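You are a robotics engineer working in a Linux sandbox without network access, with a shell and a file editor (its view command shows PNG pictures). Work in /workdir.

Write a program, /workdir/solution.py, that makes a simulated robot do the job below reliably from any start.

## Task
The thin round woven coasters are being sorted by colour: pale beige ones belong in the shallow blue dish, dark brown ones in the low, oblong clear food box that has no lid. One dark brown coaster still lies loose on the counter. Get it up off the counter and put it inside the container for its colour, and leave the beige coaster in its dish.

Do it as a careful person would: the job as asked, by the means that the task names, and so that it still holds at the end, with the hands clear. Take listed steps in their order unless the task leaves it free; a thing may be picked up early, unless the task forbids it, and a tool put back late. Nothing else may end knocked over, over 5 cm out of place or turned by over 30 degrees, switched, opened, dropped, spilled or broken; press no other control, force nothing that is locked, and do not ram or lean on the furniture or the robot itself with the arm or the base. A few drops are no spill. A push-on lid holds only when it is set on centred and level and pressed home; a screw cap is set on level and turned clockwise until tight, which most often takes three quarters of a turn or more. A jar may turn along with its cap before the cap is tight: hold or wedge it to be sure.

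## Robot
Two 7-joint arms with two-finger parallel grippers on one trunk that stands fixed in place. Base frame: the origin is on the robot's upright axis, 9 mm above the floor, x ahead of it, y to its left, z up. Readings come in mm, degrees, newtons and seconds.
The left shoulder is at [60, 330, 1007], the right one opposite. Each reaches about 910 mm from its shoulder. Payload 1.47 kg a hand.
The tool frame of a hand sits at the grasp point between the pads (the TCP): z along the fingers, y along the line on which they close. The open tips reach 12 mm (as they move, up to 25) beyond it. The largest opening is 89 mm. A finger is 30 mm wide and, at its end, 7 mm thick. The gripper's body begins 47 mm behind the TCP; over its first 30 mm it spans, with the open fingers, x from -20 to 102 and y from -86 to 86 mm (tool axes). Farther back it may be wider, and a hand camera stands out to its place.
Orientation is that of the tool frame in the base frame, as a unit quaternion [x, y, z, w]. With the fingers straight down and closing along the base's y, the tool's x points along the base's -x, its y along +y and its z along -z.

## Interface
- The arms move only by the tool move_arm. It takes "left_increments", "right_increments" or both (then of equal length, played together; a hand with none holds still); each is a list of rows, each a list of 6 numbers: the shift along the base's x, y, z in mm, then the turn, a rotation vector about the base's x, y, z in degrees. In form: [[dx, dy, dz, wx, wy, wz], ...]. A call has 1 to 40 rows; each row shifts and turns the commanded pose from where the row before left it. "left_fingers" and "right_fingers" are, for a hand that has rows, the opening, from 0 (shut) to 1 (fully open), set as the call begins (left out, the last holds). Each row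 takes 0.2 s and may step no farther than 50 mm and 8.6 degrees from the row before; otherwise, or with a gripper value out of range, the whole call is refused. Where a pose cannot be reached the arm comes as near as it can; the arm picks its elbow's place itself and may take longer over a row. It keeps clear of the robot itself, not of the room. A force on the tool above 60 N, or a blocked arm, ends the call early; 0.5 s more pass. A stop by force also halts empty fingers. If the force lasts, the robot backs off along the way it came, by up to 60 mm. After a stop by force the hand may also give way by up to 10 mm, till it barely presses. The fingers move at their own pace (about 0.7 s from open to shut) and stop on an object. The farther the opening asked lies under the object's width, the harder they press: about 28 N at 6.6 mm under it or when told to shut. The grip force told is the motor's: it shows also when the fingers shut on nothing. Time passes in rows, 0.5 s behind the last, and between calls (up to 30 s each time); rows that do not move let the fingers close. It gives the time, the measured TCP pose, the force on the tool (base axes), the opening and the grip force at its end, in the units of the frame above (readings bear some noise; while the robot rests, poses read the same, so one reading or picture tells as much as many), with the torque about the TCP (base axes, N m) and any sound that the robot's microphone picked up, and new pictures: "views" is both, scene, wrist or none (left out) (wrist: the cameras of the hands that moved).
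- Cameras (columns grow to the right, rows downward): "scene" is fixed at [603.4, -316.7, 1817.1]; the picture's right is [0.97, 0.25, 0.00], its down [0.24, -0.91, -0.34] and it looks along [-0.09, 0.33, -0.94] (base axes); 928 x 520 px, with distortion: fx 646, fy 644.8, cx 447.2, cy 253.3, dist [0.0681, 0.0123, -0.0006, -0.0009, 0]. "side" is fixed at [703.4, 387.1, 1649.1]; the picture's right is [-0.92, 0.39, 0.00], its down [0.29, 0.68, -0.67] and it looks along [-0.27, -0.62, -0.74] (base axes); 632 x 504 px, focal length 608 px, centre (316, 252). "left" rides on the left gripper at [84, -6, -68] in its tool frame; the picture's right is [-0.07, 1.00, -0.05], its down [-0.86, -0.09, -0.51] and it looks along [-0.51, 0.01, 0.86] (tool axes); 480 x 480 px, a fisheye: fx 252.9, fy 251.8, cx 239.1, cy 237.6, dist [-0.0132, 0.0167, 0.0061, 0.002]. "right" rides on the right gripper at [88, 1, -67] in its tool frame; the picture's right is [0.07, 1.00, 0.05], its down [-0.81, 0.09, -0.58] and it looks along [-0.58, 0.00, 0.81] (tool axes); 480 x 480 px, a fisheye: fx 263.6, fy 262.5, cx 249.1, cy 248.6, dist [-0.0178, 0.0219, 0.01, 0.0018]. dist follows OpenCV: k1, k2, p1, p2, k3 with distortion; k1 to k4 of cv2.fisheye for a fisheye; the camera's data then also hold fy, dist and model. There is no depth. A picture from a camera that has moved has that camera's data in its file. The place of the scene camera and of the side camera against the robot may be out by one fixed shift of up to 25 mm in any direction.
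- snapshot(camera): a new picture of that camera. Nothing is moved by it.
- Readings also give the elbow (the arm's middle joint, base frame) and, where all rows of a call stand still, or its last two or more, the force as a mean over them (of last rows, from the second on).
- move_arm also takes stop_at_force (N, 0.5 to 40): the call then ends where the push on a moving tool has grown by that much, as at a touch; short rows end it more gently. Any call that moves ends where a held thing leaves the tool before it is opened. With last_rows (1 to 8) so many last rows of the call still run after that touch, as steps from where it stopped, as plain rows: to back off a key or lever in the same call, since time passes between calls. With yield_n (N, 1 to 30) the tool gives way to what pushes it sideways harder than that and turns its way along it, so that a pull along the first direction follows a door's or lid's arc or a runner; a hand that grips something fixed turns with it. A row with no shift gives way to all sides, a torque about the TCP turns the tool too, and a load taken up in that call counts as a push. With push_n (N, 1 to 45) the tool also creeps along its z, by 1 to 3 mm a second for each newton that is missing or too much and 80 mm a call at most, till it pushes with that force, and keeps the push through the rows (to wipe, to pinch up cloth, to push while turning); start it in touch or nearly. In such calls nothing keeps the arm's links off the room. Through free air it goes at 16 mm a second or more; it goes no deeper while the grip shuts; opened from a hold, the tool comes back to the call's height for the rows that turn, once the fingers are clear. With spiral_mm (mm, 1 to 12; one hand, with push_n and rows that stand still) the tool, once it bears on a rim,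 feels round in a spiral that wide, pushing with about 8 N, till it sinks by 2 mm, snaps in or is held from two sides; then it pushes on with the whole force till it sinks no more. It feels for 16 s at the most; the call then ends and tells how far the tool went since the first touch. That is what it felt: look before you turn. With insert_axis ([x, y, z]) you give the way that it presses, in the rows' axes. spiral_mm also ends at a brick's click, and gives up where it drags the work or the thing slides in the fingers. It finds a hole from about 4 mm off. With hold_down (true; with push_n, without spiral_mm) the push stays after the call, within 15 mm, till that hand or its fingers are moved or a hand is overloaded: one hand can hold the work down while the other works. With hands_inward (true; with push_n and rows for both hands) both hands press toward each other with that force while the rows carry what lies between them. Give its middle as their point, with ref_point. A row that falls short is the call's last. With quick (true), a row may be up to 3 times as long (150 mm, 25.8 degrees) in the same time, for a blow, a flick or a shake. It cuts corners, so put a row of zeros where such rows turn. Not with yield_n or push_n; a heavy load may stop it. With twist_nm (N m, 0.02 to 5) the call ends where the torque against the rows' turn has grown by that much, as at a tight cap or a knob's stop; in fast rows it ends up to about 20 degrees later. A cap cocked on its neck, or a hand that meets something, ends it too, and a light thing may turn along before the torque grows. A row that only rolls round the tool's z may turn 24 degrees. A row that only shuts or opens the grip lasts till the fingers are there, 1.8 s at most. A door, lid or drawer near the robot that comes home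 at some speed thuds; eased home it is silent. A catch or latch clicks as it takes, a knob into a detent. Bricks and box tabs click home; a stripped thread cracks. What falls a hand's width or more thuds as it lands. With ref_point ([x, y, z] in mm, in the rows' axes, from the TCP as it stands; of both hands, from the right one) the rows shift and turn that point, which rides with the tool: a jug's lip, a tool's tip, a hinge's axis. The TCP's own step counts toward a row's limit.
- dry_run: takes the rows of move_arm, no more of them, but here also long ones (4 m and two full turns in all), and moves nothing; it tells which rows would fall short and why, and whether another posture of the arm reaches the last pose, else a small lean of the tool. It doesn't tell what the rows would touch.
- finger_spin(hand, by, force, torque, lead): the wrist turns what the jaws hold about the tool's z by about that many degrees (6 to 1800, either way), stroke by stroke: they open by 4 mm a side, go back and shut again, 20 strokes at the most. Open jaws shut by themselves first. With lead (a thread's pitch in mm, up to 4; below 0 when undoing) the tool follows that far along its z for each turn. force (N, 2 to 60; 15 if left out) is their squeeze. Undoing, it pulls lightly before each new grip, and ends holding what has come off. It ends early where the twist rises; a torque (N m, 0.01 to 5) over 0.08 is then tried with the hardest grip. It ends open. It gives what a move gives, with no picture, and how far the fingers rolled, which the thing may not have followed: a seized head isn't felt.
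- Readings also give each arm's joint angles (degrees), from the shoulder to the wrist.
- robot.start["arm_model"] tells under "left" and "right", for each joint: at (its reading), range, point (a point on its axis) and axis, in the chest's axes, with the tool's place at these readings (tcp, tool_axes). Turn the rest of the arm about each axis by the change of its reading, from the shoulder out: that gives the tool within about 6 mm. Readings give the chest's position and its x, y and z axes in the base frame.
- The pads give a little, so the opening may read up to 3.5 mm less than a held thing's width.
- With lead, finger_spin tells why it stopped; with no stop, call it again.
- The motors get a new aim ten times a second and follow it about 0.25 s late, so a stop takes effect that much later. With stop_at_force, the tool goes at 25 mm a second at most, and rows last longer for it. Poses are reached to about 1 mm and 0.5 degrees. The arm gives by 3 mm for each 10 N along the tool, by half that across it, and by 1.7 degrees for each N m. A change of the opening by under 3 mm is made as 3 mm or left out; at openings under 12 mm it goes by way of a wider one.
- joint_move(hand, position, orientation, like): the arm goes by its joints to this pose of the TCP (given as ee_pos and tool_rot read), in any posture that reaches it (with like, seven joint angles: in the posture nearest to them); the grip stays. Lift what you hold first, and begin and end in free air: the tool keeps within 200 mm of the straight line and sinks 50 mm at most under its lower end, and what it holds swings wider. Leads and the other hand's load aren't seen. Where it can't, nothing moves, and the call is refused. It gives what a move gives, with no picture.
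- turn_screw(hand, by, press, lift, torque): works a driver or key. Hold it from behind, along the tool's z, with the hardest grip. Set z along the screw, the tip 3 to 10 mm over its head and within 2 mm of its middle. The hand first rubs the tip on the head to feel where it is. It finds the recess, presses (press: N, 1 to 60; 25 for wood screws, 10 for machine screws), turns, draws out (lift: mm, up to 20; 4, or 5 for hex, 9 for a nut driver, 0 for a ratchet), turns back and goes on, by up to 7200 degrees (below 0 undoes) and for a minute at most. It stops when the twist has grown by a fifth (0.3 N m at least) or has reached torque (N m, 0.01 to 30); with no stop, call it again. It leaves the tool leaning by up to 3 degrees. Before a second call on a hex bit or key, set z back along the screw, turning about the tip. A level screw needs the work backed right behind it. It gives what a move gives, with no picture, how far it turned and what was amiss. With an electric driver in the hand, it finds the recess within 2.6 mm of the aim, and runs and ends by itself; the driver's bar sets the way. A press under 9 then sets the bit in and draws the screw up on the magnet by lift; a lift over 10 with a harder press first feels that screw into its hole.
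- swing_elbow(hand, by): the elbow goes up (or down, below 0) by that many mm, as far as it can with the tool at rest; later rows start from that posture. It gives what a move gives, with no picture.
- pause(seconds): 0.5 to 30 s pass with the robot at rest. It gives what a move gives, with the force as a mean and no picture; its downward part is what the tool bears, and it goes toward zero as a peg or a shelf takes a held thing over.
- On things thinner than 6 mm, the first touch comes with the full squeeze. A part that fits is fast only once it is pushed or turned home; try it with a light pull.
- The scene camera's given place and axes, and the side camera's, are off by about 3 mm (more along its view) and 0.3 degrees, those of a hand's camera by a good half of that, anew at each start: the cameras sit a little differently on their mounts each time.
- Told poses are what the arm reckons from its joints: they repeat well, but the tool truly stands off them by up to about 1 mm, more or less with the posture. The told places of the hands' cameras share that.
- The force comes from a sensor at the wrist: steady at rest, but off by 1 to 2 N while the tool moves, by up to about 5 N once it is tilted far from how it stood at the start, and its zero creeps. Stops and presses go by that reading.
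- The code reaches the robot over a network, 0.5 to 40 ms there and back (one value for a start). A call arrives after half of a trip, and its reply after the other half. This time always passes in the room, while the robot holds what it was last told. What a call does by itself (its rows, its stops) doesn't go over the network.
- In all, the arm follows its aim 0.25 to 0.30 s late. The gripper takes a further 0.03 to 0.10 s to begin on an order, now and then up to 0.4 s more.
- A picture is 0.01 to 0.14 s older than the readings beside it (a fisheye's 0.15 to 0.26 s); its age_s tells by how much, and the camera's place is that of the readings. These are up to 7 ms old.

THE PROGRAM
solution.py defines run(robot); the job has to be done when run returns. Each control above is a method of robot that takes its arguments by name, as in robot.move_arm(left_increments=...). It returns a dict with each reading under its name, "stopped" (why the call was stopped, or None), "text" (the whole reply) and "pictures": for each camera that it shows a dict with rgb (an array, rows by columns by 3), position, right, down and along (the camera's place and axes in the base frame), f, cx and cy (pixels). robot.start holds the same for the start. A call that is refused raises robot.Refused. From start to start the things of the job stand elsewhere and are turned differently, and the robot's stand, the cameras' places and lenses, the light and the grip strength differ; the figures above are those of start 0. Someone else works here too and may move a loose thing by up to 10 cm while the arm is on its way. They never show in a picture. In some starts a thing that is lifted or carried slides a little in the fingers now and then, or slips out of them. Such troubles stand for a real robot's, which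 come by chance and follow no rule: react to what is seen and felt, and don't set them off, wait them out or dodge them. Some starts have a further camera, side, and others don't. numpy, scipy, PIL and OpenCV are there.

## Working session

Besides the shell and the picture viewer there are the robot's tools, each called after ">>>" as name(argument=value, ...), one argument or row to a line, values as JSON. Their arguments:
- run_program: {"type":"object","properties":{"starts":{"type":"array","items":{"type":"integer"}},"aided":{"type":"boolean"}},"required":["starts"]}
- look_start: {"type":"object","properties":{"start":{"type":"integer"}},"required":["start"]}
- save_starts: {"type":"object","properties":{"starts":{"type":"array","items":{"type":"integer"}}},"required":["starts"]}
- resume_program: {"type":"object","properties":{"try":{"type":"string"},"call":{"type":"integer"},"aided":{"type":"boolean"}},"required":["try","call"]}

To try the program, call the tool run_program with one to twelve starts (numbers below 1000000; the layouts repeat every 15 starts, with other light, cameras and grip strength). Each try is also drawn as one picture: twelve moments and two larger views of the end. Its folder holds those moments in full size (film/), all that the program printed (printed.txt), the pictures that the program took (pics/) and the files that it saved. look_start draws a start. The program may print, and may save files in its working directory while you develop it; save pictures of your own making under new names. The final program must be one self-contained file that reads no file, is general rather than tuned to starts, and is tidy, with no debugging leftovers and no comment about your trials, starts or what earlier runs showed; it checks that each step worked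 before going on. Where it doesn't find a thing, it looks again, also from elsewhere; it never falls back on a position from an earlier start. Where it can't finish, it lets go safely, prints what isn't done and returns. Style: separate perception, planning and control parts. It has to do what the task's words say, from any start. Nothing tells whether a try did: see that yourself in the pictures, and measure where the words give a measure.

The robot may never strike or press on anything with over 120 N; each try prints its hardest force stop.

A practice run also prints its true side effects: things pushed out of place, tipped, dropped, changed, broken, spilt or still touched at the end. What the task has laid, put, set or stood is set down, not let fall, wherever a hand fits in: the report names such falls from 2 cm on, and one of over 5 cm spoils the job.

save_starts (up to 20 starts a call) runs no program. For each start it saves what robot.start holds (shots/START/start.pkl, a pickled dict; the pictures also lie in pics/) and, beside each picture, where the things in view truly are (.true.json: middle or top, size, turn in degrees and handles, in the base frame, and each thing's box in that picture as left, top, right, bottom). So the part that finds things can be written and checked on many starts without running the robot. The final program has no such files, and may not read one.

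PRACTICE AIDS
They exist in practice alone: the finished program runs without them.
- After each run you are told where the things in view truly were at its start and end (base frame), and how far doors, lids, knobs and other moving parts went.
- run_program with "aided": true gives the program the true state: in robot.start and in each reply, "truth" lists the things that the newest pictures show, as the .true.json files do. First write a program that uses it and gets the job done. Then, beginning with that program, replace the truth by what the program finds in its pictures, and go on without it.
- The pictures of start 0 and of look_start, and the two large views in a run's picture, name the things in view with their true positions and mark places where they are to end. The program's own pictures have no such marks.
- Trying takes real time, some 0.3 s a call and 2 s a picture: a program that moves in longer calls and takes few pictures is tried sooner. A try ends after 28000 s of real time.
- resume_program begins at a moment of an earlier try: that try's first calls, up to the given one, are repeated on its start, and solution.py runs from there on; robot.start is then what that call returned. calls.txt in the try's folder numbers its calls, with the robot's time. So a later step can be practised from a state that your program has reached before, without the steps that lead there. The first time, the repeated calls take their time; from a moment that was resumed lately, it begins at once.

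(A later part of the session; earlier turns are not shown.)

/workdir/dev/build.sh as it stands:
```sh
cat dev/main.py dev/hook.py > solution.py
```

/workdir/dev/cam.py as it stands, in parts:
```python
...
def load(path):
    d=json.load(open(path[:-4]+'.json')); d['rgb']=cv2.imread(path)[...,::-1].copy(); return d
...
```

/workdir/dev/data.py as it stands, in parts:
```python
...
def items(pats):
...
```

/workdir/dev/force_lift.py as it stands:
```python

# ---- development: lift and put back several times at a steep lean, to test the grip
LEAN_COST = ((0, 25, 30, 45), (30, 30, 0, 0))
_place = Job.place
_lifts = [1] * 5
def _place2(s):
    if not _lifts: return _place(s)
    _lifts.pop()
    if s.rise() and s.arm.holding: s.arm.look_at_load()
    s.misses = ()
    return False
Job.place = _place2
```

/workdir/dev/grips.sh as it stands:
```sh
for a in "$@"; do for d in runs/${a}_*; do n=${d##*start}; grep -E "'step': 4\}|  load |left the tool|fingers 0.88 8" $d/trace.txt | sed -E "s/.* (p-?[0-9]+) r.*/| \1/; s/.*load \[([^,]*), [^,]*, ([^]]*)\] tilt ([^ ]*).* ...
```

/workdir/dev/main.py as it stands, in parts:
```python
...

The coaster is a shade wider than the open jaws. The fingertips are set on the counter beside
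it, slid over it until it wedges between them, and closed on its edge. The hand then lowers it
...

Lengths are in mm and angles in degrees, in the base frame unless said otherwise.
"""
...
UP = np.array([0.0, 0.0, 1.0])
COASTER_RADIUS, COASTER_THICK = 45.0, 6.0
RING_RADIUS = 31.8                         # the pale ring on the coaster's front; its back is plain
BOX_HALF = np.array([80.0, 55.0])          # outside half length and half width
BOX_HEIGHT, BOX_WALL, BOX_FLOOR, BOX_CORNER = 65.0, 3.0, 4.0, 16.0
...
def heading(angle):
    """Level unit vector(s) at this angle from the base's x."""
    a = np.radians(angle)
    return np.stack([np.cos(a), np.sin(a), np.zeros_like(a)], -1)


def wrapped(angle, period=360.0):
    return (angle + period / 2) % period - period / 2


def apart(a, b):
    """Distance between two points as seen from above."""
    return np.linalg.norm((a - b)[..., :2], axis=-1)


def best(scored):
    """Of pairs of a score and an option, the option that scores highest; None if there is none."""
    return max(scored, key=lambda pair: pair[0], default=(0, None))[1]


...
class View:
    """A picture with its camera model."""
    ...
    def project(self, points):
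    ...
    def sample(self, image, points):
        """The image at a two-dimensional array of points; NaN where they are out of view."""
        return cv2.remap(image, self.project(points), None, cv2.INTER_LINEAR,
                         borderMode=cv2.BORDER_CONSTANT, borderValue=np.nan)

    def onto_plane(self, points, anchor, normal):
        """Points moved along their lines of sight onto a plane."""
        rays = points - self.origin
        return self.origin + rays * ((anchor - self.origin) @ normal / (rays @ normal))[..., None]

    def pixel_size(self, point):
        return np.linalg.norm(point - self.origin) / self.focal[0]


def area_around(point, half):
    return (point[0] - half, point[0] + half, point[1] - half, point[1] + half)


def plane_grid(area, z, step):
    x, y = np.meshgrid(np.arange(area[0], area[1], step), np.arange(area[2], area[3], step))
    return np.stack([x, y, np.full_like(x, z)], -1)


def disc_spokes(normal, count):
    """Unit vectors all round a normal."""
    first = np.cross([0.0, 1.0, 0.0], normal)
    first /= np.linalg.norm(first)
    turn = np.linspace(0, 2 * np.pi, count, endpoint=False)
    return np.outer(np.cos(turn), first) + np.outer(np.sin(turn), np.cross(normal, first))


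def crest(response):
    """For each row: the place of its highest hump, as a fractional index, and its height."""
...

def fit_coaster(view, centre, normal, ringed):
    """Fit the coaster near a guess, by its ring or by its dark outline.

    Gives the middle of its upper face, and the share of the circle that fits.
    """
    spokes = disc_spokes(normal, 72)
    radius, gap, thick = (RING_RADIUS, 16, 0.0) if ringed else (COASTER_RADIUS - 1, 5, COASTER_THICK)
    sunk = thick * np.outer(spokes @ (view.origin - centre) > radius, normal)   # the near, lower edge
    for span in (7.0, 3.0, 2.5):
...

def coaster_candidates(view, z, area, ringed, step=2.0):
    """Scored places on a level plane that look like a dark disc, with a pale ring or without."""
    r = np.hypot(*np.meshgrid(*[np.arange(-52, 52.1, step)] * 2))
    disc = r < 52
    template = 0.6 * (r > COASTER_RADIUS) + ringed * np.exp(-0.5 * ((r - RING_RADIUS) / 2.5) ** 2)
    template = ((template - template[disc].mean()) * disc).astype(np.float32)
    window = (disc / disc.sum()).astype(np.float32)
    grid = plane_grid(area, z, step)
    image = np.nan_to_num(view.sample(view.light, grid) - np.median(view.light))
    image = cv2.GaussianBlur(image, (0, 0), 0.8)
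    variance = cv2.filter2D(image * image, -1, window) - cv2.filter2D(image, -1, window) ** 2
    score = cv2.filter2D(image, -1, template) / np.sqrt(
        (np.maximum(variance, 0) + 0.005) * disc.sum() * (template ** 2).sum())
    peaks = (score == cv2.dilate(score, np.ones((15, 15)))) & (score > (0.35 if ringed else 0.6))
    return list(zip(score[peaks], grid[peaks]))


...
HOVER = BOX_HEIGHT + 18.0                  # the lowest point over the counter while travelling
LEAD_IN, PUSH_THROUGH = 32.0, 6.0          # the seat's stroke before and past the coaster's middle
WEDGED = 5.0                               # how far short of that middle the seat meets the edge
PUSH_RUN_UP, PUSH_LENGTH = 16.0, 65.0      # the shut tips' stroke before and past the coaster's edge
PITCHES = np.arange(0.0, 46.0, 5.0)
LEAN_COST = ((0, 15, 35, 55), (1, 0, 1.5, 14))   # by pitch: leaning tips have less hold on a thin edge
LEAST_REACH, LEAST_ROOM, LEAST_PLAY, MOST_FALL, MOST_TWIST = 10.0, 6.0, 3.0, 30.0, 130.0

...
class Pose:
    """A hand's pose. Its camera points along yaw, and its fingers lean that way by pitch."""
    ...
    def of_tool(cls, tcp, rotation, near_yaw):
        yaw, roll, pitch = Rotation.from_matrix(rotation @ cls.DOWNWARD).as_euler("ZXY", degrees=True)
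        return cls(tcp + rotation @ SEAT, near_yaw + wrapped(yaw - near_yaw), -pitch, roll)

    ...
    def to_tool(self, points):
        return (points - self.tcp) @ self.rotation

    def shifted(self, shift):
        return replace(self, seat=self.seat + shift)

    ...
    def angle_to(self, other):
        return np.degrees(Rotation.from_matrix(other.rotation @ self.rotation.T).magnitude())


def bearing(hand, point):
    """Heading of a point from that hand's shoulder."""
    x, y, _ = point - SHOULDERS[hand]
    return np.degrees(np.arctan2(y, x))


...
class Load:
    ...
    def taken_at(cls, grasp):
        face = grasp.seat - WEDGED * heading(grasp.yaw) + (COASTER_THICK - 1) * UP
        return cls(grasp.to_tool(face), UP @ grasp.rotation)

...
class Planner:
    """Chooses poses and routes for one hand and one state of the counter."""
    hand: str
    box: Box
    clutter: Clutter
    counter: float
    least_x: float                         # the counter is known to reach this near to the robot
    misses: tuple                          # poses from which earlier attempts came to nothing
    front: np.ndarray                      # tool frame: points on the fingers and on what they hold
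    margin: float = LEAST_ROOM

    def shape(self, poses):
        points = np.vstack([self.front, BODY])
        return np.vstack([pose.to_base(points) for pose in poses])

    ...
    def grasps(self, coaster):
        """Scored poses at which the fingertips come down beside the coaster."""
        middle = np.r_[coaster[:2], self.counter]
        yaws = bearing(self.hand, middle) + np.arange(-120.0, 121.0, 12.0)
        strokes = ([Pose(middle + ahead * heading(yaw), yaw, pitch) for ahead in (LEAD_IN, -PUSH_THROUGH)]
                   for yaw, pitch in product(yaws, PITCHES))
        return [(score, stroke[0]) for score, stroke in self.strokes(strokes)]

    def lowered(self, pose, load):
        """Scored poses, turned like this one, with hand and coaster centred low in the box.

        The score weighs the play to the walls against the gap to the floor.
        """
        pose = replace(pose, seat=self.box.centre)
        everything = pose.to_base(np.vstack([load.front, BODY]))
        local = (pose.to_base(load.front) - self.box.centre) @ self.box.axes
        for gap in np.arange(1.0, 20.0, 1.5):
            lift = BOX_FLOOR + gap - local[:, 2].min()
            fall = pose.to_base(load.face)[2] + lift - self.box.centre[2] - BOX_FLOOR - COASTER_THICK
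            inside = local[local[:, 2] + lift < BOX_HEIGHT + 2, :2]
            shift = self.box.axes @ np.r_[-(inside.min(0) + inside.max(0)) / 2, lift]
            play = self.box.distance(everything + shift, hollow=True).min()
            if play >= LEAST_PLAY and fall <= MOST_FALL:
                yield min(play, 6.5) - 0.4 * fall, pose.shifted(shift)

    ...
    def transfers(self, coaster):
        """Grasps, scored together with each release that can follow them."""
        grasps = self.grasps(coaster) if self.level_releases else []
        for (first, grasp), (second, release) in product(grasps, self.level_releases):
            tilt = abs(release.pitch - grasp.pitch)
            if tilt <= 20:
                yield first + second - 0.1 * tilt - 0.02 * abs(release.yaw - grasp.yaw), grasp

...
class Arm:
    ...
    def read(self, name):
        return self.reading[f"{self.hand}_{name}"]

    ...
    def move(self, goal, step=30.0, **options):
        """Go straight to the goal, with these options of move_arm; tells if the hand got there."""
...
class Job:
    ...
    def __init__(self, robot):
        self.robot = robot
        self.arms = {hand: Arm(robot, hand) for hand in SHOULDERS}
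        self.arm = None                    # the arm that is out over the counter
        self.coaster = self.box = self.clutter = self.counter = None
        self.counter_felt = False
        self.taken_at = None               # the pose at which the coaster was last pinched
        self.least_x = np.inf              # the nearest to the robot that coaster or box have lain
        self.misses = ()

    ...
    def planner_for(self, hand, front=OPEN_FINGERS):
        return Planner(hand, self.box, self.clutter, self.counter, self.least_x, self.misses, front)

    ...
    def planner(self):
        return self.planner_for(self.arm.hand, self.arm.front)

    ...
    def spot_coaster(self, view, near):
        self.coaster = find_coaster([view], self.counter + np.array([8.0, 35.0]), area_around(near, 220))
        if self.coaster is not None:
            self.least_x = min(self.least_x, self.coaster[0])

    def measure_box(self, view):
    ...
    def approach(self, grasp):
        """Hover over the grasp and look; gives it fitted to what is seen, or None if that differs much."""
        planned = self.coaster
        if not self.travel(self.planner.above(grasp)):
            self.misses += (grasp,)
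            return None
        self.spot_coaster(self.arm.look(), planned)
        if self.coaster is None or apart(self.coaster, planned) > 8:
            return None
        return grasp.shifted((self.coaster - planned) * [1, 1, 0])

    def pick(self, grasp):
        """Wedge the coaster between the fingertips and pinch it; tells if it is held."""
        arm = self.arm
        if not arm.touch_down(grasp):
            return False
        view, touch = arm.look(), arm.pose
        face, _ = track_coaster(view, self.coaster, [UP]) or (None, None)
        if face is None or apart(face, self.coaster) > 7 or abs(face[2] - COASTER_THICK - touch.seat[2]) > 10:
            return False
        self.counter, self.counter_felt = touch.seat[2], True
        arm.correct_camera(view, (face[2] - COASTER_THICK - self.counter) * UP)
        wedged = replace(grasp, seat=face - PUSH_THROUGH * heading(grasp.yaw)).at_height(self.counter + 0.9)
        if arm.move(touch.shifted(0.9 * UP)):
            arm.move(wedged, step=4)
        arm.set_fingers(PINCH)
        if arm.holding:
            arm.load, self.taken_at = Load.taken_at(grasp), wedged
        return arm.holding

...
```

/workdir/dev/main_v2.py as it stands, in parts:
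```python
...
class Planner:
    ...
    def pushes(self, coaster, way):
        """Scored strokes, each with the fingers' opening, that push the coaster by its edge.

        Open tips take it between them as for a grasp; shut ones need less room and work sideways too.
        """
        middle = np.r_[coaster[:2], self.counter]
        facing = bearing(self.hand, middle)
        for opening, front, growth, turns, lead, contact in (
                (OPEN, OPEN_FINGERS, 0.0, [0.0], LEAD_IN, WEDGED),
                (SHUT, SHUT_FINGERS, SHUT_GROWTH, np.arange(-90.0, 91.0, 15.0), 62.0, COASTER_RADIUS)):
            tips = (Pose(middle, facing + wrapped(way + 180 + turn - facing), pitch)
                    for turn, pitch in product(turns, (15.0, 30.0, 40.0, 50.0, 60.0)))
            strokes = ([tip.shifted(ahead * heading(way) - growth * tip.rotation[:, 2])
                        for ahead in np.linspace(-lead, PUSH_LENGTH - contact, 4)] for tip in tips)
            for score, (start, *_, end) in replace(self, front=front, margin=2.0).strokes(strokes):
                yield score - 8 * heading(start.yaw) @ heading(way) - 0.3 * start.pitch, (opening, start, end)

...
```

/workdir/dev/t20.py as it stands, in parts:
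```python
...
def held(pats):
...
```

```bash
cd /workdir && cat > dev/t24.py <<'E'
import sys,pickle,glob,re; sys.path.insert(0,'/workdir/dev')
import main as M, numpy as np, cv2
from scipy.spatial.transform import Rotation
np.set_printoptions(precision=1,suppress=True)
def grasps(pats):
    for d in sorted(x for a in pats for x in glob.glob(f'/workdir/runs/{a}_start*')):
        try: log=pickle.load(open(d+'/log.pkl','rb'))
        except Exception: continue
        seq=[]
        for r in log:
            t=r.get('truth') or []
            if isinstance(t,dict): t=t.get('things',[])
            for cam,p in r['pictures'].items():
                if cam not in('left','right'): continue
                pose=M.Pose.of_tool(np.array(r[cam+'_ee_pos']),Rotation.from_quat(r[cam+'_tool_rot']).as_matrix(),0)
                c=[x for x in t if x['name']=='woven coaster' and M.apart(np.array(x['centre']),pose.seat)<50]
                seq.append(dict(run=d.split('/')[-1],pic=p,pose=pose,c=c[0] if c else None,w=r[cam+'_width'],f=r[cam+'_finger_force']))
        for h,a,b in zip(seq,seq[1:],seq[2:]):
            if a['c'] and a['f']<6 and abs(a['pose'].seat[2]-a['c']['centre'][2])<8 and 24<M.apart(np.array(a['c']['centre']),a['pose'].seat)<42:
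                yield h,a,(b if b['f']>6 and b['c'] else None)
if __name__=='__main__':
    G=list(grasps(sys.argv[1:])); pickle.dump(G,open('/workdir/dev/grasps.pkl','wb'))
    print(len(G),G[0][1]['c'])
    rows=[]
    for h,a,b in G:
        if b: rows.append((a['c']['yaw']-a['pose'].yaw,(b['pose'].to_tool(np.array(b['c']['centre']))-M.SEAT)@(M.heading(a['pose'].yaw)@a['pose'].rotation),b['w'],a['pose'].pitch,int(a['run'].split('start')[1])%15))
    rows=np.array(rows)
    for n in (8,10,12,14,16,18,20,22,24,28,32,36): print(n,round(abs(np.mean((rows[:,1]-rows[:,1].mean())*np.exp(1j*n*np.radians(rows[:,0])))),2),end='; ')
    im=np.full((900,1200,3),255,np.uint8)
    for k,n in enumerate((16,20,24)):
        cv2.line(im,(0,150+300*k),(1200,150+300*k),(200,200,200)); cv2.putText(im,str(n),(5,30+300*k),0,1,(0,0,0),2)
        for y,x,w,p,L in rows: cv2.putText(im,str(int(L)),(int(50+1100*((y*n/360+.5)%1)),int(150+300*k-x*11)),0,.5,(0,150,0) if w<88.65 else (0,0,255),2)
    cv2.imwrite('/workdir/dev/v.png',im)
E
OMP_NUM_THREADS=1 python3 dev/t24.py 011 012 014 02?
```

```text
142 {'name': 'woven coaster', 'centre': [762.0, -27.0, 914.0], 'size': [90.0, 90.0, 6.0], 'yaw': -79.0, 'tilt': 0, 'foot_top_z': [911.0, 917.0]}
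8 0.55; 10 0.56; 12 0.12; 14 0.72; 16 2.45; 18 1.46; 20 0.21; 22 0.28; 24 0.64; 28 0.09; 32 1.11; 36 0.35; 
```

View /workdir/dev/v.png

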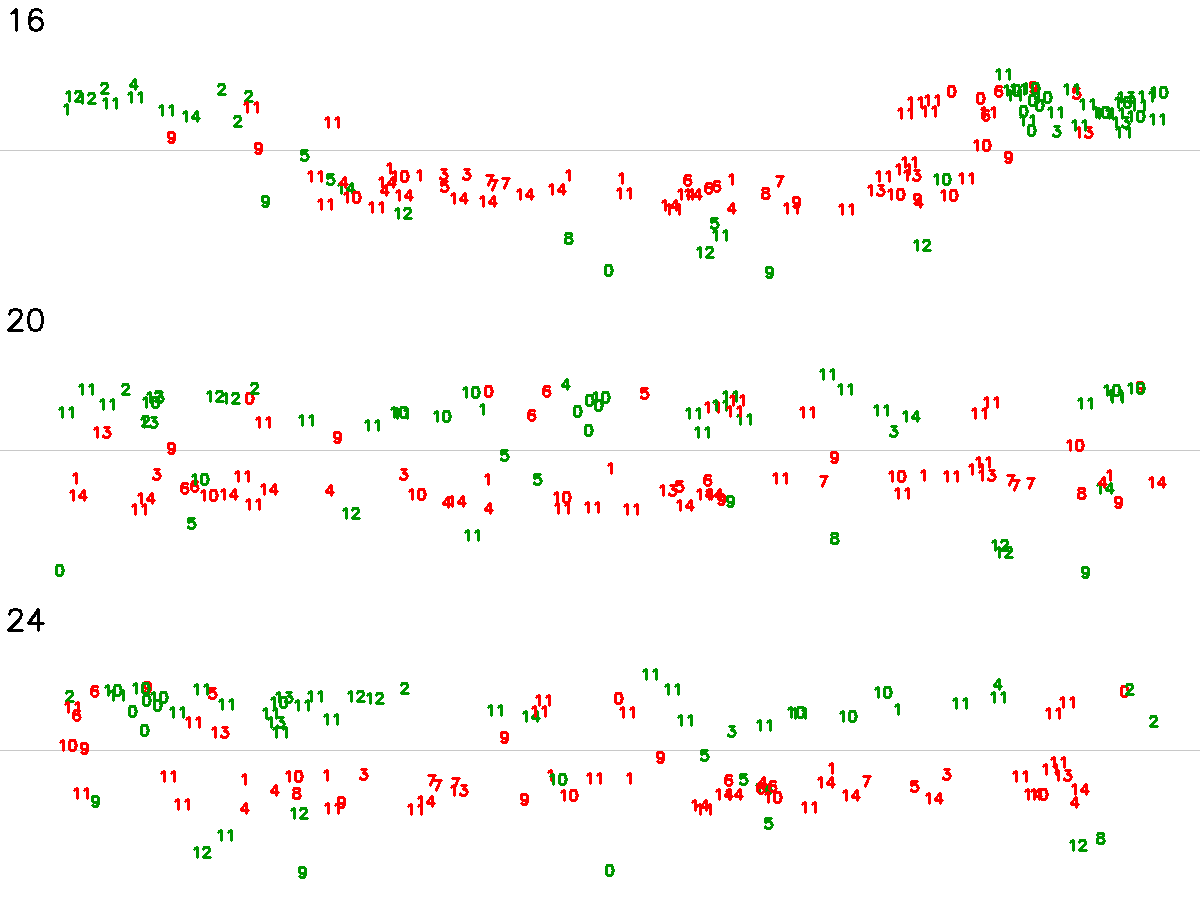

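```bash
cd /workdir && cat > dev/t25.py <<'E'
import sys,pickle; sys.path.insert(0,'/workdir/dev')
import main as M, numpy as np, cv2
np.set_printoptions(precision=2,suppress=True,linewidth=170)
G=pickle.load(open('/workdir/dev/grasps.pkl','rb'))
ang=np.arange(0,360,1.5); sp=M.heading(ang)
def radii(v,face,ring):
    rad,gap=(M.RING_RADIUS,16) if ring else (44,5)
    sunk=(0 if ring else 6)*np.outer(sp@(v.origin-face)>rad,M.UP)
    r=rad+.25*np.arange(-12-gap,13+gap)
    pr=cv2.GaussianBlur(v.sample(np.exp(v.light),(face-sunk)[:,None]+sp[:,None]*r[:,None]),(13,1),3.0)
    i,o=pr[:,:-2*gap],pr[:,2*gap:]
    pl,h=M.crest(pr[:,gap:-gap]/np.maximum(i,o)-1) if ring else M.crest((o-i)/o[:,-1:]*(i[:,:1]<.7*o[:,-1:]))
    R=r[gap]+.25*pl; ok=h>.08
    B=np.column_stack([f(k*np.radians(ang)) for k in range(4) for f in (np.cos,np.sin)])
    for _ in range(3):
        res=R-B@np.linalg.lstsq(B[ok],R[ok],rcond=None)[0]; ok=(h>.08)&(abs(res)<1.2)
    return res,ok,R[ok].mean()
if __name__=='__main__':
  for which in (0,1):
    for ring in (False,True):
        H=[];RR=[]
        for g in G:
            a=g[which]
            if not a['c'] or a['c']['tilt']: continue
            v=M.View(a['pic']); face,s=M.fit_coaster(v,np.array(a['c']['centre'])+3*M.UP,M.UP,True)
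            if s<.6: continue
            res,ok,m=radii(v,face,ring); RR.append(m)
            H.append([2*np.mean((res*np.exp(-1j*n*np.radians(ang-a['c']['yaw'])))[ok]) for n in range(4,50)])
        H=np.array(H); A=abs(H.mean(0))
        print('hover' if which==0 else 'touch','ring' if ring else 'outline',len(H),np.mean(RR),[(k+4,round(A[k],3),round(np.degrees(np.angle(H[:,k].mean()))),round(np.std(H[:,k]),3)) for k in np.argsort(-A)[:5]])
  tiles=[]
  for g in G[::25][:6]:
    a=g[1]; v=M.View(a['pic']); face,s=M.fit_coaster(v,np.array(a['c']['centre'])+3*M.UP,M.UP,True)
    gr=M.plane_grid(M.area_around(face,56),face[2],.25)[:448,:448]
    im=cv2.remap(np.asarray(a['pic']['rgb']),v.project(gr),None,cv2.INTER_CUBIC)[...,::-1].copy()
    im=(255*(im/255.)**.6).astype(np.uint8)
    for k in range(16):
        q=224+4*50*M.heading(a['c']['yaw']+22.5*k)[:2]; cv2.circle(im,(int(q[0]),int(q[1])),2,(0,0,255),-1)
    tiles.append(im)
  cv2.imwrite('/workdir/dev/v.png',np.vstack([np.hstack(tiles[:3]),np.hstack(tiles[3:])]))
E
OMP_NUM_THREADS=1 python3 dev/t25.py
```

```text
hover outline 140 44.1844786458601 [(np.int64(20), np.float64(0.183), -1, np.float64(0.036)), (np.int64(40), np.float64(0.033), -4, np.float64(0.021)), (np.int64(4), np.float64(0.032), 90, np.float64(0.12)), (np.int64(19), np.float64(0.017), -49, np.float64(0.051)), (np.int64(5), np.float64(0.012), 33, np.float64(0.081))]
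hover ring 140 31.800311131816976 [(np.int64(24), np.float64(0.095), -1, np.float64(0.021)), (np.int64(48), np.float64(0.014), 3, np.float64(0.011)), (np.int64(25), np.float64(0.006), -138, np.float64(0.017)), (np.int64(5), np.float64(0.005), -62, np.float64(0.032)), (np.int64(23), np.float64(0.005), -33, np.float64(0.017))]
touch outline 134 44.339505022347915 [(np.int64(20), np.float64(0.121), -3, np.float64(0.058)), (np.int64(21), np.float64(0.037), -85, np.float64(0.084)), (np.int64(4), np.float64(0.026), 53, np.float64(0.092)), (np.int64(19), np.float64(0.023), -1, np.float64(0.078)), (np.int64(22), np.float64(0.021), -22, np.float64(0.075))]
touch ring 134 31.793540044201062 [(np.int64(24), np.float64(0.099), -1, np.float64(0.028)), (np.int64(25), np.float64(0.019), -113, np.float64(0.043)), (np.int64(48), np.float64(0.017), 1, np.float64(0.014)), (np.int64(23), np.float64(0.009), 89, np.float64(0.032)), (np.int64(4), np.float64(0.007), -50, np.float64(0.049))]
```

View /workdir/dev/v.png

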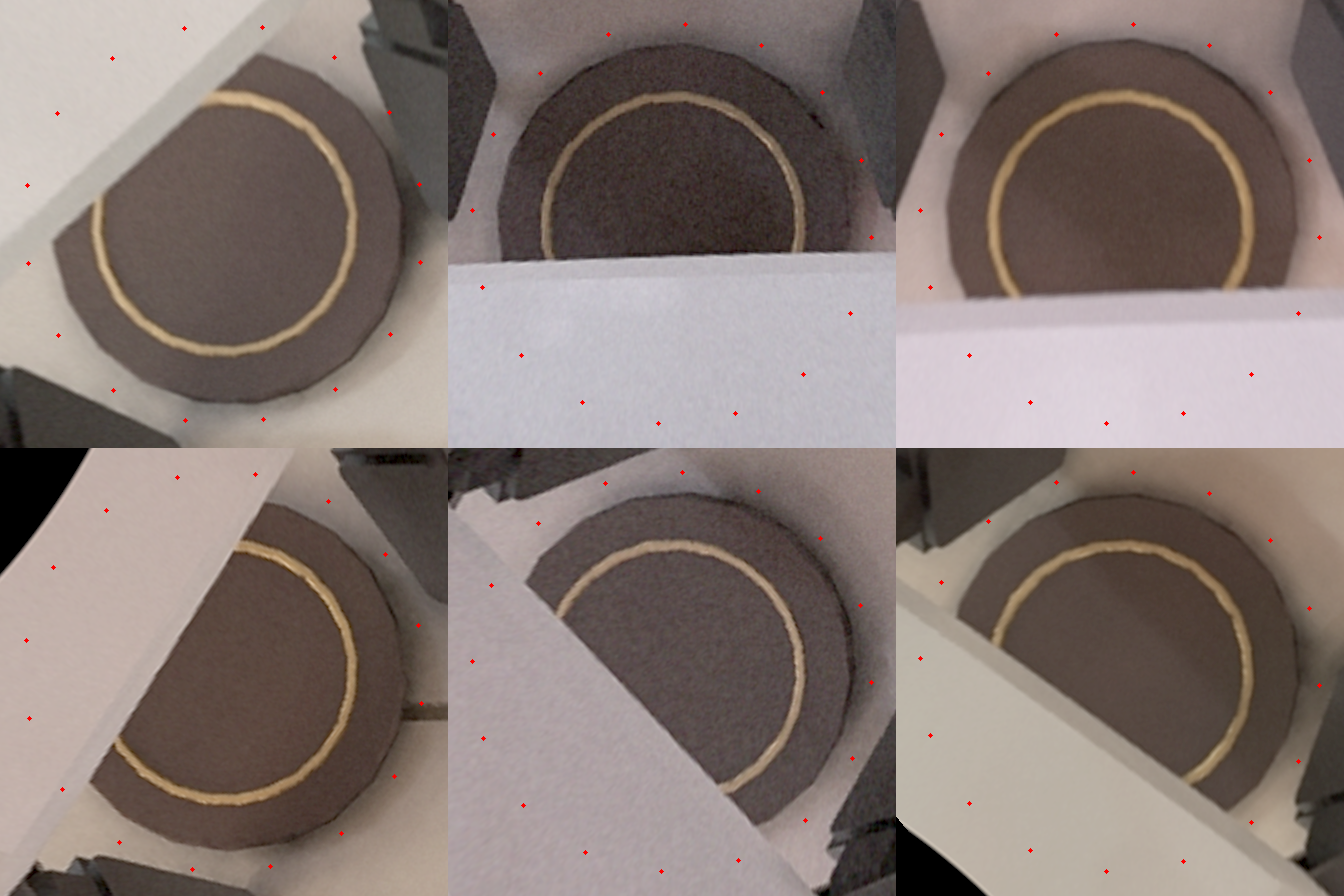

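```bash
cd /workdir && cp dev/main.py dev/main_v4.py && python3 - <<'E'
p='dev/main.py'; s=open(p).read()
def rep(a,b):
    global s
    assert s.count(a)==1,(a,s.count(a)); s=s.replace(a,b)
def cut(a,b,new):
    global s
    i=s.index(a); j=s.index(b,i); s=s[:i]+new+s[j:]
cut('def fit_coaster(view','def coaster_candidates','''def trace_coaster(view, centre, normal, spokes, ringed, span):
    """Follow the coaster's ring or its dark outline within this span of where it is expected.

    Gives for each spoke the radius seen (NaN if none), and the step from the upper face to its level.
    """
    radius, gap, thick = (RING_RADIUS, 16, 0.0) if ringed else (OUTLINE_RADIUS, 5, COASTER_THICK)
    steps = -thick * np.outer(spokes @ (view.origin - centre) > radius, normal)   # the near, lower edge
    radii = radius + 0.25 * np.arange(-4 * span - gap, 4 * span + gap + 1)
    lines = (centre + steps)[:, None] + spokes[:, None] * radii[:, None]
    profile = cv2.GaussianBlur(view.sample(np.exp(view.light), lines), (13, 1), 3.0)
    inner, outer = profile[:, :-2 * gap], profile[:, 2 * gap:]
    if ringed:
        place, height = crest(profile[:, gap:-gap] / np.maximum(inner, outer) - 1)
    else:
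        place, height = crest((outer - inner) / outer[:, -1:] * (inner[:, :1] < 0.7 * outer[:, -1:]))
    return np.where(height > 0.08, radii[gap] + 0.25 * place, np.nan), steps


def fit_coaster(view, centre, normal, ringed):
    """Fit the coaster near a guess, by its ring or by its dark outline.

    Gives the middle of its upper face, and the share of the circle that fits.
    """
    spokes = disc_spokes(normal, 72)
    radius = RING_RADIUS if ringed else OUTLINE_RADIUS
    for span in (7.0, 3.0, 2.5):
        radii, steps = trace_coaster(view, centre, normal, spokes, ringed, span)
        seen = np.isfinite(radii)
        if seen.sum() < 24:
            return centre, 0.0
        marks = (centre + steps + spokes * radii[:, None])[seen]

        def misfit(middle):
            anchors = middle + steps[seen]
            return np.linalg.norm(view.onto_plane(marks, anchors, normal) - anchors, axis=1) - radius

        fit = least_squares(misfit, centre, loss="cauchy", f_scale=0.5, max_nfev=30)
        centre = fit.x
    return centre, np.sum(np.abs(fit.fun) < max(0.6, 0.5 * view.pixel_size(centre))) / len(spokes)


def narrow_heading(view, face):
    """A heading along which the level coaster is narrowest, from the corners of its outline and ring."""
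    angles = np.arange(0.0, 360.0, 1.5)
    phases = []
    for ringed, corners in ((False, OUTLINE_CORNERS), (True, RING_CORNERS)):
        radii, _ = trace_coaster(view, face, UP, heading(angles), ringed, 3.0)
        half_side = len(angles) // (2 * corners)
        bulge = np.clip(radii - (np.roll(radii, half_side) + np.roll(radii, -half_side)) / 2, -0.6, 0.6)
        phases.append(np.angle(np.nansum(bulge * np.exp(1j * corners * np.radians(angles))), deg=True))
    return (2 * phases[0] - phases[1] + 180) / 360 * NARROW_EVERY


''')
rep('''RING_RADIUS = 31.8                         # the pale ring on the coaster's front; its back is plain
''','''OUTLINE_RADIUS, OUTLINE_CORNERS = 44.0, 20   # the coaster as it shows in pictures
RING_RADIUS, RING_CORNERS = 31.8, 24       # the pale ring on its front; its back is plain
NARROW_EVERY = 22.5                        # the angle between the headings at which it fits in the jaws
''')
open(p,'w').write(s)
E
cat > dev/t26.py <<'E'
import sys,pickle,glob; sys.path.insert(0,'/workdir/dev')
import main as M, numpy as np
from scipy.spatial.transform import Rotation
from multiprocessing import Pool
def one(d):
    out=[]
    try: log=pickle.load(open(d+'/log.pkl','rb'))
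    except Exception: return out
    for r in log:
        t=r.get('truth') or []
        if isinstance(t,dict): t=t.get('things',[])
        for cam,p in r['pictures'].items():
            if cam not in('left','right') or r[cam+'_finger_force']>6: continue
            pose=M.Pose.of_tool(np.array(r[cam+'_ee_pos']),Rotation.from_quat(r[cam+'_tool_rot']).as_matrix(),0)
            if not 980<pose.seat[2]<1100: continue
            v=M.View(p)
            for c in t:
                if c['name']!='woven coaster' or c['tilt']: continue
                if any(b['name']=='foodbox' and M.apart(np.array(b['top']),np.array(c['centre']))<40 for b in t): continue
                face,s=M.fit_coaster(v,np.array(c['centre'])+3*M.UP,M.UP,True)
                if s<.6: continue
                out.append((M.wrapped(M.narrow_heading(v,face)-c['yaw']-11.25,22.5),np.linalg.norm(face-v.origin),s,M.apart(face,pose.seat),int(d.split('start')[1])))
    return out
if __name__=='__main__':
    R=np.array(sum(Pool(4).map(one,sorted(x for a in sys.argv[1:] for x in glob.glob(f'/workdir/runs/{a}_start*'))),[]))
    for name,m in (('hover',R[:,3]<42),('lookout',R[:,3]>=42)):
        e=R[m,0]; print(name,m.sum(),'mean',e.mean().round(2),'sd',e.std().round(2),'pct',np.percentile(abs(e),[50,90,97,100]).round(1))
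    np.set_printoptions(precision=2,suppress=True); print(R[np.argsort(-abs(R[:,0]))[:15]])
E
OMP_NUM_THREADS=1 python3 dev/t26.py 011 012 014 02?
```

```text
hover 161 mean 0.12 sd 0.83 pct [0.5 1.3 1.9 2.5]
lookout 231 mean -0.27 sd 2.21 pct [ 0.6  2.9  7.4 10.8]
[[-10.82 238.85   0.75 165.46  25.  ]
 [ -9.96 213.72   1.   205.56   5.  ]
 [ -9.71 230.74   1.   162.58  19.  ]
 [  9.45 210.17   1.   203.16  44.  ]
 [ -9.43 215.08   1.   172.83  55.  ]
 [ -8.03 329.07   1.   227.67   5.  ]
 [ -7.92 270.55   0.67 227.43  51.  ]
 [  7.32 212.06   1.   202.64   5.  ]
 [ -6.9  252.23   1.   216.33  17.  ]
 [ -6.21 343.19   0.96 240.9    3.  ]
 [ -5.52 255.08   1.   128.42   3.  ]
 [  4.91 328.94   1.   255.45  17.  ]
 [ -4.89 338.27   0.88 240.73  48.  ]
 [  4.84 239.8    0.82 165.11  25.  ]
 [ -4.52 246.66   0.71 127.38   3.  ]]
```

```bash
cd /workdir && python3 - <<'E'
p='dev/main.py'; s=open(p).read()
def rep(a,b):
    global s
    assert s.count(a)==1,(a,s.count(a)); s=s.replace(a,b)
def cut(a,b,new):
    global s
    i=s.index(a); j=s.index(b,i); s=s[:i]+new+s[j:]
cut('The coaster is a shade wider','Lengths are in mm','''The coaster is about as wide as the open jaws, and not quite round. The fingertips are set on the
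counter beside it, slid over it where it is narrowest, and closed on its edge. The hand then lowers
it into the box with the jaws along the box's length. A coaster that lies too far off or too close
to something else for that is first pushed along the counter to a better place.

''')
rep('''LEAD_IN, PUSH_THROUGH = 32.0, 6.0          # the seat's stroke before and past the coaster's middle
WEDGED = 5.0                               # how far short of that middle the seat meets the edge
''','''LEAD_IN, GRIP_DEPTH = 32.0, 5.0            # the seat's stroke before and past the coaster's middle
''')
s=s.replace('PUSH_THROUGH','GRIP_DEPTH')
rep('''face = grasp.seat - WEDGED * heading(grasp.yaw)''','''face = grasp.seat + GRIP_DEPTH * heading(grasp.yaw)''')
rep('''LEAST_REACH, LEAST_ROOM,''','''WIDE_COST = 15.0                           # taken where it is wide, the coaster only wedges at the seat
LEAST_REACH, LEAST_ROOM,''')
rep('''    least_x: float ''','''    narrow: float                          # a heading along which the coaster is narrowest
    least_x: float ''')
cut('''        yaws = bearing(self.hand, middle) + np.arange(-120.0''','''    def lowered''','''        facing = bearing(self.hand, middle)
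        yaws = facing + wrapped(self.narrow - facing, NARROW_EVERY) + NARROW_EVERY * np.arange(-6, 6.1, 0.5)
        strokes = ([Pose(middle + ahead * heading(yaw), yaw, pitch) for ahead in (LEAD_IN, -GRIP_DEPTH)]
                   for yaw, pitch in product(yaws, PITCHES))
        return [(score - WIDE_COST * (abs(wrapped(grasp.yaw - self.narrow, NARROW_EVERY)) > 1), grasp)
                for score, (grasp, _) in self.strokes(strokes)]

''')
rep('''        self.counter_felt = False
''','''        self.counter_felt = False
        self.narrow = 0.0
''')
rep('''self.counter, self.least_x, self.misses, front)''','''self.counter, self.narrow, self.least_x,
                       self.misses, front)''')
rep('''        if self.coaster is not None:
            self.least_x''','''        if self.coaster is not None:
            self.narrow = narrow_heading(view, self.coaster)
            self.least_x''')
rep('''        return grasp.shifted((self.coaster - planned) * [1, 1, 0])
''','''        refined = best((score, other) for score, other in self.planner.transfers(self.coaster)
                       if other.angle_to(grasp) < 13)
        return refined or grasp.shifted((self.coaster - planned) * [1, 1, 0])
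''')
rep('''"""Wedge the coaster between the fingertips and pinch it; tells if it is held."""''','''"""Slide the fingertips over the coaster and pinch it; tells if it is held."""''')
rep('''        wedged = replace(''','''        astride = replace(''')
rep('''arm.move(wedged, step=4)''','''arm.move(astride, step=4)''')
rep('''Load.taken_at(grasp), wedged''','''Load.taken_at(grasp), astride''')
open(p,'w').write(s)
E
cat dev/main.py dev/hook.py dev/force_lift.py > solution.py; grep -B6 -A8 "left the tool" runs/029_start70/trace.txt | cut -c1-200
```

```text
 105.0 move (Pose[ 796.2  143.1 1004.3] y-14 p35 r-0){'step': 12} -> True [0.00s]
       true coaster [798.0, 142.0, 1003.0] tilt 4
       true box [692.0, -116.0, 923.0] 76.0
 105.7 track_coaster  -> ([799.37, 142.36, 1007.47], [0.09, -0.02, 1.0]) [0.07s]
       load [-9.53, -0.0, 10.82] tilt 40.0 camera [0.81, 0.39, -1.0]
 106.6 move (Pose[ 795.1  142.2 1008.7] y-14 p35 r0, 20) -> True [0.00s]
       STOP stopped in row 1 (left hand): the held thing left the tool; the commanded pose is now the measured one [([800.3, 141.1, 1008.5], [-0.4, 0.1, 0.4], [0.0, -0.03, 0.01])]
 107.8 move (Pose[795.1 142.2 922.8] y-14 p35 r0){'stop_at_force': 3} -> False [0.00s]
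       fingers 1.0 88.9 0.1
 110.0 move (Pose[795.  142.4 999.1] y-14 p35 r0) -> True [0.00s]
       fingers 0.88 77.9 0.0
       fingers 1.0 88.9 0.1
 113.1 let_go  -> None [0.01s]
 113.1 put_back  -> None [0.02s]
 114.2 move (Pose[ 712.8  163.6 1013.1] y-14 p15 r0, 30) -> True [0.00s]
```

>>> run_program(
  starts=[26,56,31,70,74,12,54,0],
  aided=true,
)

```text
start 26: the program ran to its end; ended at 201 s after 116 calls; force stops 0; side effects: none; picture: runs/030_start26/film.png
truly, at the start (base frame, mm): woven coaster middle [679.0, 104.0, 931.0], turned -176.0 degrees; foodbox top [711.0, -35.0, 932.0], turned -180.0 degrees; food box middle [711.0, -35.0, 960.0], turned -180.0 degrees
truly, at the end (base frame, mm): woven coaster middle [719.0, -35.0, 935.0], turned 145.0 degrees; foodbox top [711.0, -35.0, 932.0], turned -180.0 degrees
The dark coaster lies in the food box.

start 56: the program ran to its end; ended at 223 s after 114 calls; force stops 0; side effects: none; picture: runs/030_start56/film.png
truly, at the start (base frame, mm): woven coaster middle [679.0, 104.0, 931.0], turned -176.0 degrees; foodbox top [711.0, -35.0, 932.0], turned -180.0 degrees; food box middle [711.0, -35.0, 960.0], turned -180.0 degrees
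truly, at the end (base frame, mm): woven coaster middle [719.0, -33.0, 935.0], turned 170.0 degrees; foodbox top [711.0, -35.0, 932.0], turned -180.0 degrees
The dark coaster lies in the food box.

start 31: the program ran to its end; ended at 237 s after 135 calls; force stops 0; side effects: none; picture: runs/030_start31/film.png
truly, at the start (base frame, mm): woven coaster middle [600.0, 250.0, 932.0], turned 128.0 degrees; foodbox top [668.0, 96.0, 933.0], turned -173.0 degrees; food box middle [668.0, 96.0, 961.0], turned -173.0 degrees
truly, at the end (base frame, mm): woven coaster middle [668.0, 97.0, 936.0], turned 86.0 degrees; foodbox top [668.0, 96.0, 933.0], turned -173.0 degrees; woven coaster middle [699.0, 495.0, 942.0], turned -85.0 degrees; shallow dish middle [699.0, 495.0, 944.0], turned -85.0 degrees; back left burner knob middle [544.0, -475.0, 837.0], turned to 0.0 degrees (shut 0.0, open 180.0); food box middle [668.0, 96.0, 961.0], turned -173.0 degrees
truly, parts that move: back left burner knob turns from 0 (shut) to 180 (open) degrees: 0 at the start, 0 to 0 on the way, 0 at the end
The dark coaster lies in the food box.

start 70: the program ran to its end; ended at 242 s after 135 calls; force stops 0; side effects: none; picture: runs/030_start70/film.png
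truly, at the start (base frame, mm): woven coaster middle [811.0, 138.0, 922.0], turned -75.0 degrees; foodbox top [692.0, -116.0, 923.0], turned 76.0 degrees; food box middle [692.0, -116.0, 951.0], turned 76.0 degrees
truly, at the end (base frame, mm): woven coaster middle [692.0, -117.0, 926.0], turned -48.0 degrees; foodbox top [692.0, -116.0, 923.0], turned 76.0 degrees; food box middle [692.0, -116.0, 951.0], turned 76.0 degrees
truly, parts that move: blender pulse button slides from 0 (shut) to 4 (open) mm: -0 at the start, -0 to -0 on the way, -0 at the end
The dark coaster lies in the food box.

start 74: the program ran to its end; ended at 222 s after 126 calls; force stops 0; side effects: none; picture: runs/030_start74/film.png
truly, at the start (base frame, mm): woven coaster middle [641.0, 94.0, 931.0], turned 95.0 degrees; foodbox top [729.0, -178.0, 932.0], turned 30.0 degrees
truly, at the end (base frame, mm): woven coaster middle [735.0, -172.0, 935.0], turned 19.0 degrees; foodbox top [729.0, -179.0, 932.0], turned 30.0 degrees; food box middle [729.0, -179.0, 961.0], turned 30.0 degrees
The dark coaster lies in the food box.

start 12: the program ran to its end; ended at 245 s after 139 calls; force stops 0; side effects: none; picture: runs/030_start12/film.png
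truly, at the start (base frame, mm): woven coaster middle [625.0, 212.0, 932.0], turned -180.0 degrees; foodbox top [624.0, -13.0, 933.0], turned -150.0 degrees; food box middle [624.0, -13.0, 961.0], turned -150.0 degrees
truly, at the end (base frame, mm): woven coaster middle [623.0, -11.0, 936.0], turned 131.0 degrees; foodbox top [624.0, -13.0, 933.0], turned -150.0 degrees; back left burner knob middle [541.0, -511.0, 837.0], turned to 0.0 degrees (shut 0.0, open 180.0)
truly, parts that move: back left burner knob turns from 0 (shut) to 180 (open) degrees: 0 at the start, 0 to 0 on the way, 0 at the end
The dark coaster lies in the food box.

start 54: the program ran to its end; ended at 262 s after 137 calls; force stops 0; side effects: none; picture: runs/030_start54/film.png
truly, at the start (base frame, mm): woven coaster middle [779.0, 96.0, 932.0], turned -124.0 degrees; foodbox top [641.0, -143.0, 933.0], turned -150.0 degrees; food box middle [641.0, -143.0, 962.0], turned -150.0 degrees
truly, at the end (base frame, mm): woven coaster middle [639.0, -142.0, 936.0], turned -94.0 degrees; foodbox top [641.0, -143.0, 933.0], turned -150.0 degrees; food box middle [641.0, -143.0, 962.0], turned -150.0 degrees
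The dark coaster lies in the food box.

start 0: the program ran to its end; ended at 220 s after 126 calls; force stops 0; side effects: none; picture: runs/030_start0/film.png
truly, at the start (base frame, mm): woven coaster middle [762.0, -27.0, 914.0], turned -79.0 degrees; foodbox top [571.0, -172.0, 915.0], turned 126.0 degrees; food box middle [571.0, -172.0, 944.0], turned 126.0 degrees
truly, at the end (base frame, mm): woven coaster middle [569.0, -170.0, 918.0], turned -110.0 degrees; foodbox top [571.0, -171.0, 915.0], turned 126.0 degrees; food box middle [571.0, -171.0, 944.0], turned 126.0 degrees
The dark coaster lies in the food box.
```

```bash
cd /workdir && sh dev/grips.sh 030; python3 dev/sum.py 030 | sed 's/pick free put_back/L/g'
```

```text
L0 030_start0 | p40 88.5 26.2 x-9.46 z10.79 t45.0 | p35 88.5 26.2 x-10.74 z13.38 t40.0 SLIP | p45 88.5 26.1 x-8.08 z12.31 t45.0 | p45 88.5 26.6 x-8.48 z11.18 t45.0 | p45 88.5 26.0 x-10.13 z13.43 t45.0 | p45 88.5 25.6 x-11.16 z13.25 t45.0 
L1 030_start31 | p30 88.3 25.9 x-8.98 z10.14 t30.0 | p30 88.3 26.1 x-9.26 z9.47 t30.0 | p30 88.3 25.6 x-8.41 z10.12 t30.0 | p30 88.3 25.3 x-8.43 z10.99 t30.0 | p30 88.3 25.8 x-8.34 z10.27 t30.0 | p30 88.3 25.2 x-9.02 z11.56 t30.0 
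L9 030_start54 | p45 88.5 25.7 x-9.58 z11.41 t45.0 | p45 88.5 26.0 x-8.55 z11.14 t45.0 | p40 88.5 25.5 x-9.18 z10.61 t40.0 | p35 88.5 26.1 x-8.85 z10.29 t35.0 | p40 88.5 26.1 x-8.68 z11.03 t40.0 | p45 88.5 25.6 x-6.99 z12.48 t45.0 
L10 030_start70 | p45 88.5 19.1 x-8.02 z11.79 t45.0 | p45 88.5 18.9 x-8.47 z11.98 t45.0 | p45 88.5 18.9 x-8.14 z12.05 t45.0 | p45 88.5 19.0 x-8.52 z11.48 t45.0 | p45 89.3 17.3 x-14.98 z4.44 t45.0 | p45 88.5 19.1 x-10.59 z12.25 t45.0 
L11 030_start26 | p30 88.3 22.9 SLIP | p30 88.3 23.4 SLIP | p30 88.3 23.3 x-8.4 z11.0 t30.0 | p30 88.3 23.7 x-7.75 z10.39 t30.0 SLIP | p30 88.3 23.3 SLIP | p30 88.3 23.6 x-9.58 z10.0 t30.0 
L11 030_start56 | p40 88.6 26.0 x-7.74 z11.25 t40.0 | p45 88.6 25.9 SLIP | p35 87.8 25.5 SLIP | p45 87.8 26.4 x-8.07 z11.27 t45.0 SLIP | p35 88.6 26.4 x-8.16 z10.15 t35.0 | p40 88.6 25.5 x-9.27 z11.65 t40.0 
L12 030_start12 | p30 88.1 26.3 x-8.71 z9.41 t30.0 | p30 88.3 26.1 x-7.52 z10.58 t30.0 | p30 88.1 26.0 x-9.18 z10.34 t30.0 | p30 88.3 26.3 x-8.0 z10.16 t30.0 | p30 88.3 25.7 x-8.47 z10.47 t30.0 | p30 88.3 26.2 SLIP | p30 88.3 25.5 x-8.17 z12.35 t35.0 
L14 030_start74 | p30 88.5 25.4 x-8.99 z9.11 t30.0 | p30 88.5 26.0 x-8.6 z9.72 t30.0 | p30 88.5 26.3 x-8.31 z10.03 t30.0 | p30 88.5 25.9 x-8.98 z10.32 t30.0 | p30 88.5 25.8 x-8.36 z9.7 t30.0 | p30 87.9 26.1 x-7.56 z9.57 t30.0 
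030_start0 L0 r survey L pick STOP: the held thing left the tool; the comma free put_back L L L pick place free  BOX[0. 1.] end[-2.  1.  3.] | 
030_start12 L12 l survey L L L L L pick STOP: the held thing left the tool; the comma place! put_back pick place free  coaster[625.0, 212.0]->[621.0, 196.0] end[-1.  2.  3.] | 
030_start26 L11 l survey pick! put_back pick STOP: the held thing left the tool; the comma put_back pick STOP: the held thing left the tool; the comma put_back L pick STOP: the held thing left the tool; the comma free put_back pick STOP: the held thing left the tool; the comma put_back pick place free  coaster[679.0, 104.0]->[659.0, 172.0] end[8. 0. 3.] | 
030_start31 L1 l survey pick! put_back L L L L L pick place free  coaster[600.0, 250.0]->[694.0, 281.0] end[0. 1. 3.] | 
030_start54 L9 lrl survey pick! put_back L L L L L pick place free  coaster[779.0, 96.0]->[754.0, 40.0] end[-2.  1.  3.] | 
030_start56 L11 rl survey L pick STOP: the held thing left the tool; the comma put_back pick STOP: the held thing left the tool; the comma put_back pick STOP: the held thing left the tool; the comma free put_back L pick place free  end[8. 2. 3.] | 
030_start70 L10 l survey pick! put_back L L L L L pick place free  coaster[811.0, 138.0]->[862.0, 165.0] coaster[862.0, 165.0]->[847.0, 162.0] end[ 0. -1.  3.] | 
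030_start74 L14 r survey L L L L L pick place free  BOX[ 0. -1.] end[6. 7. 3.] | 
```

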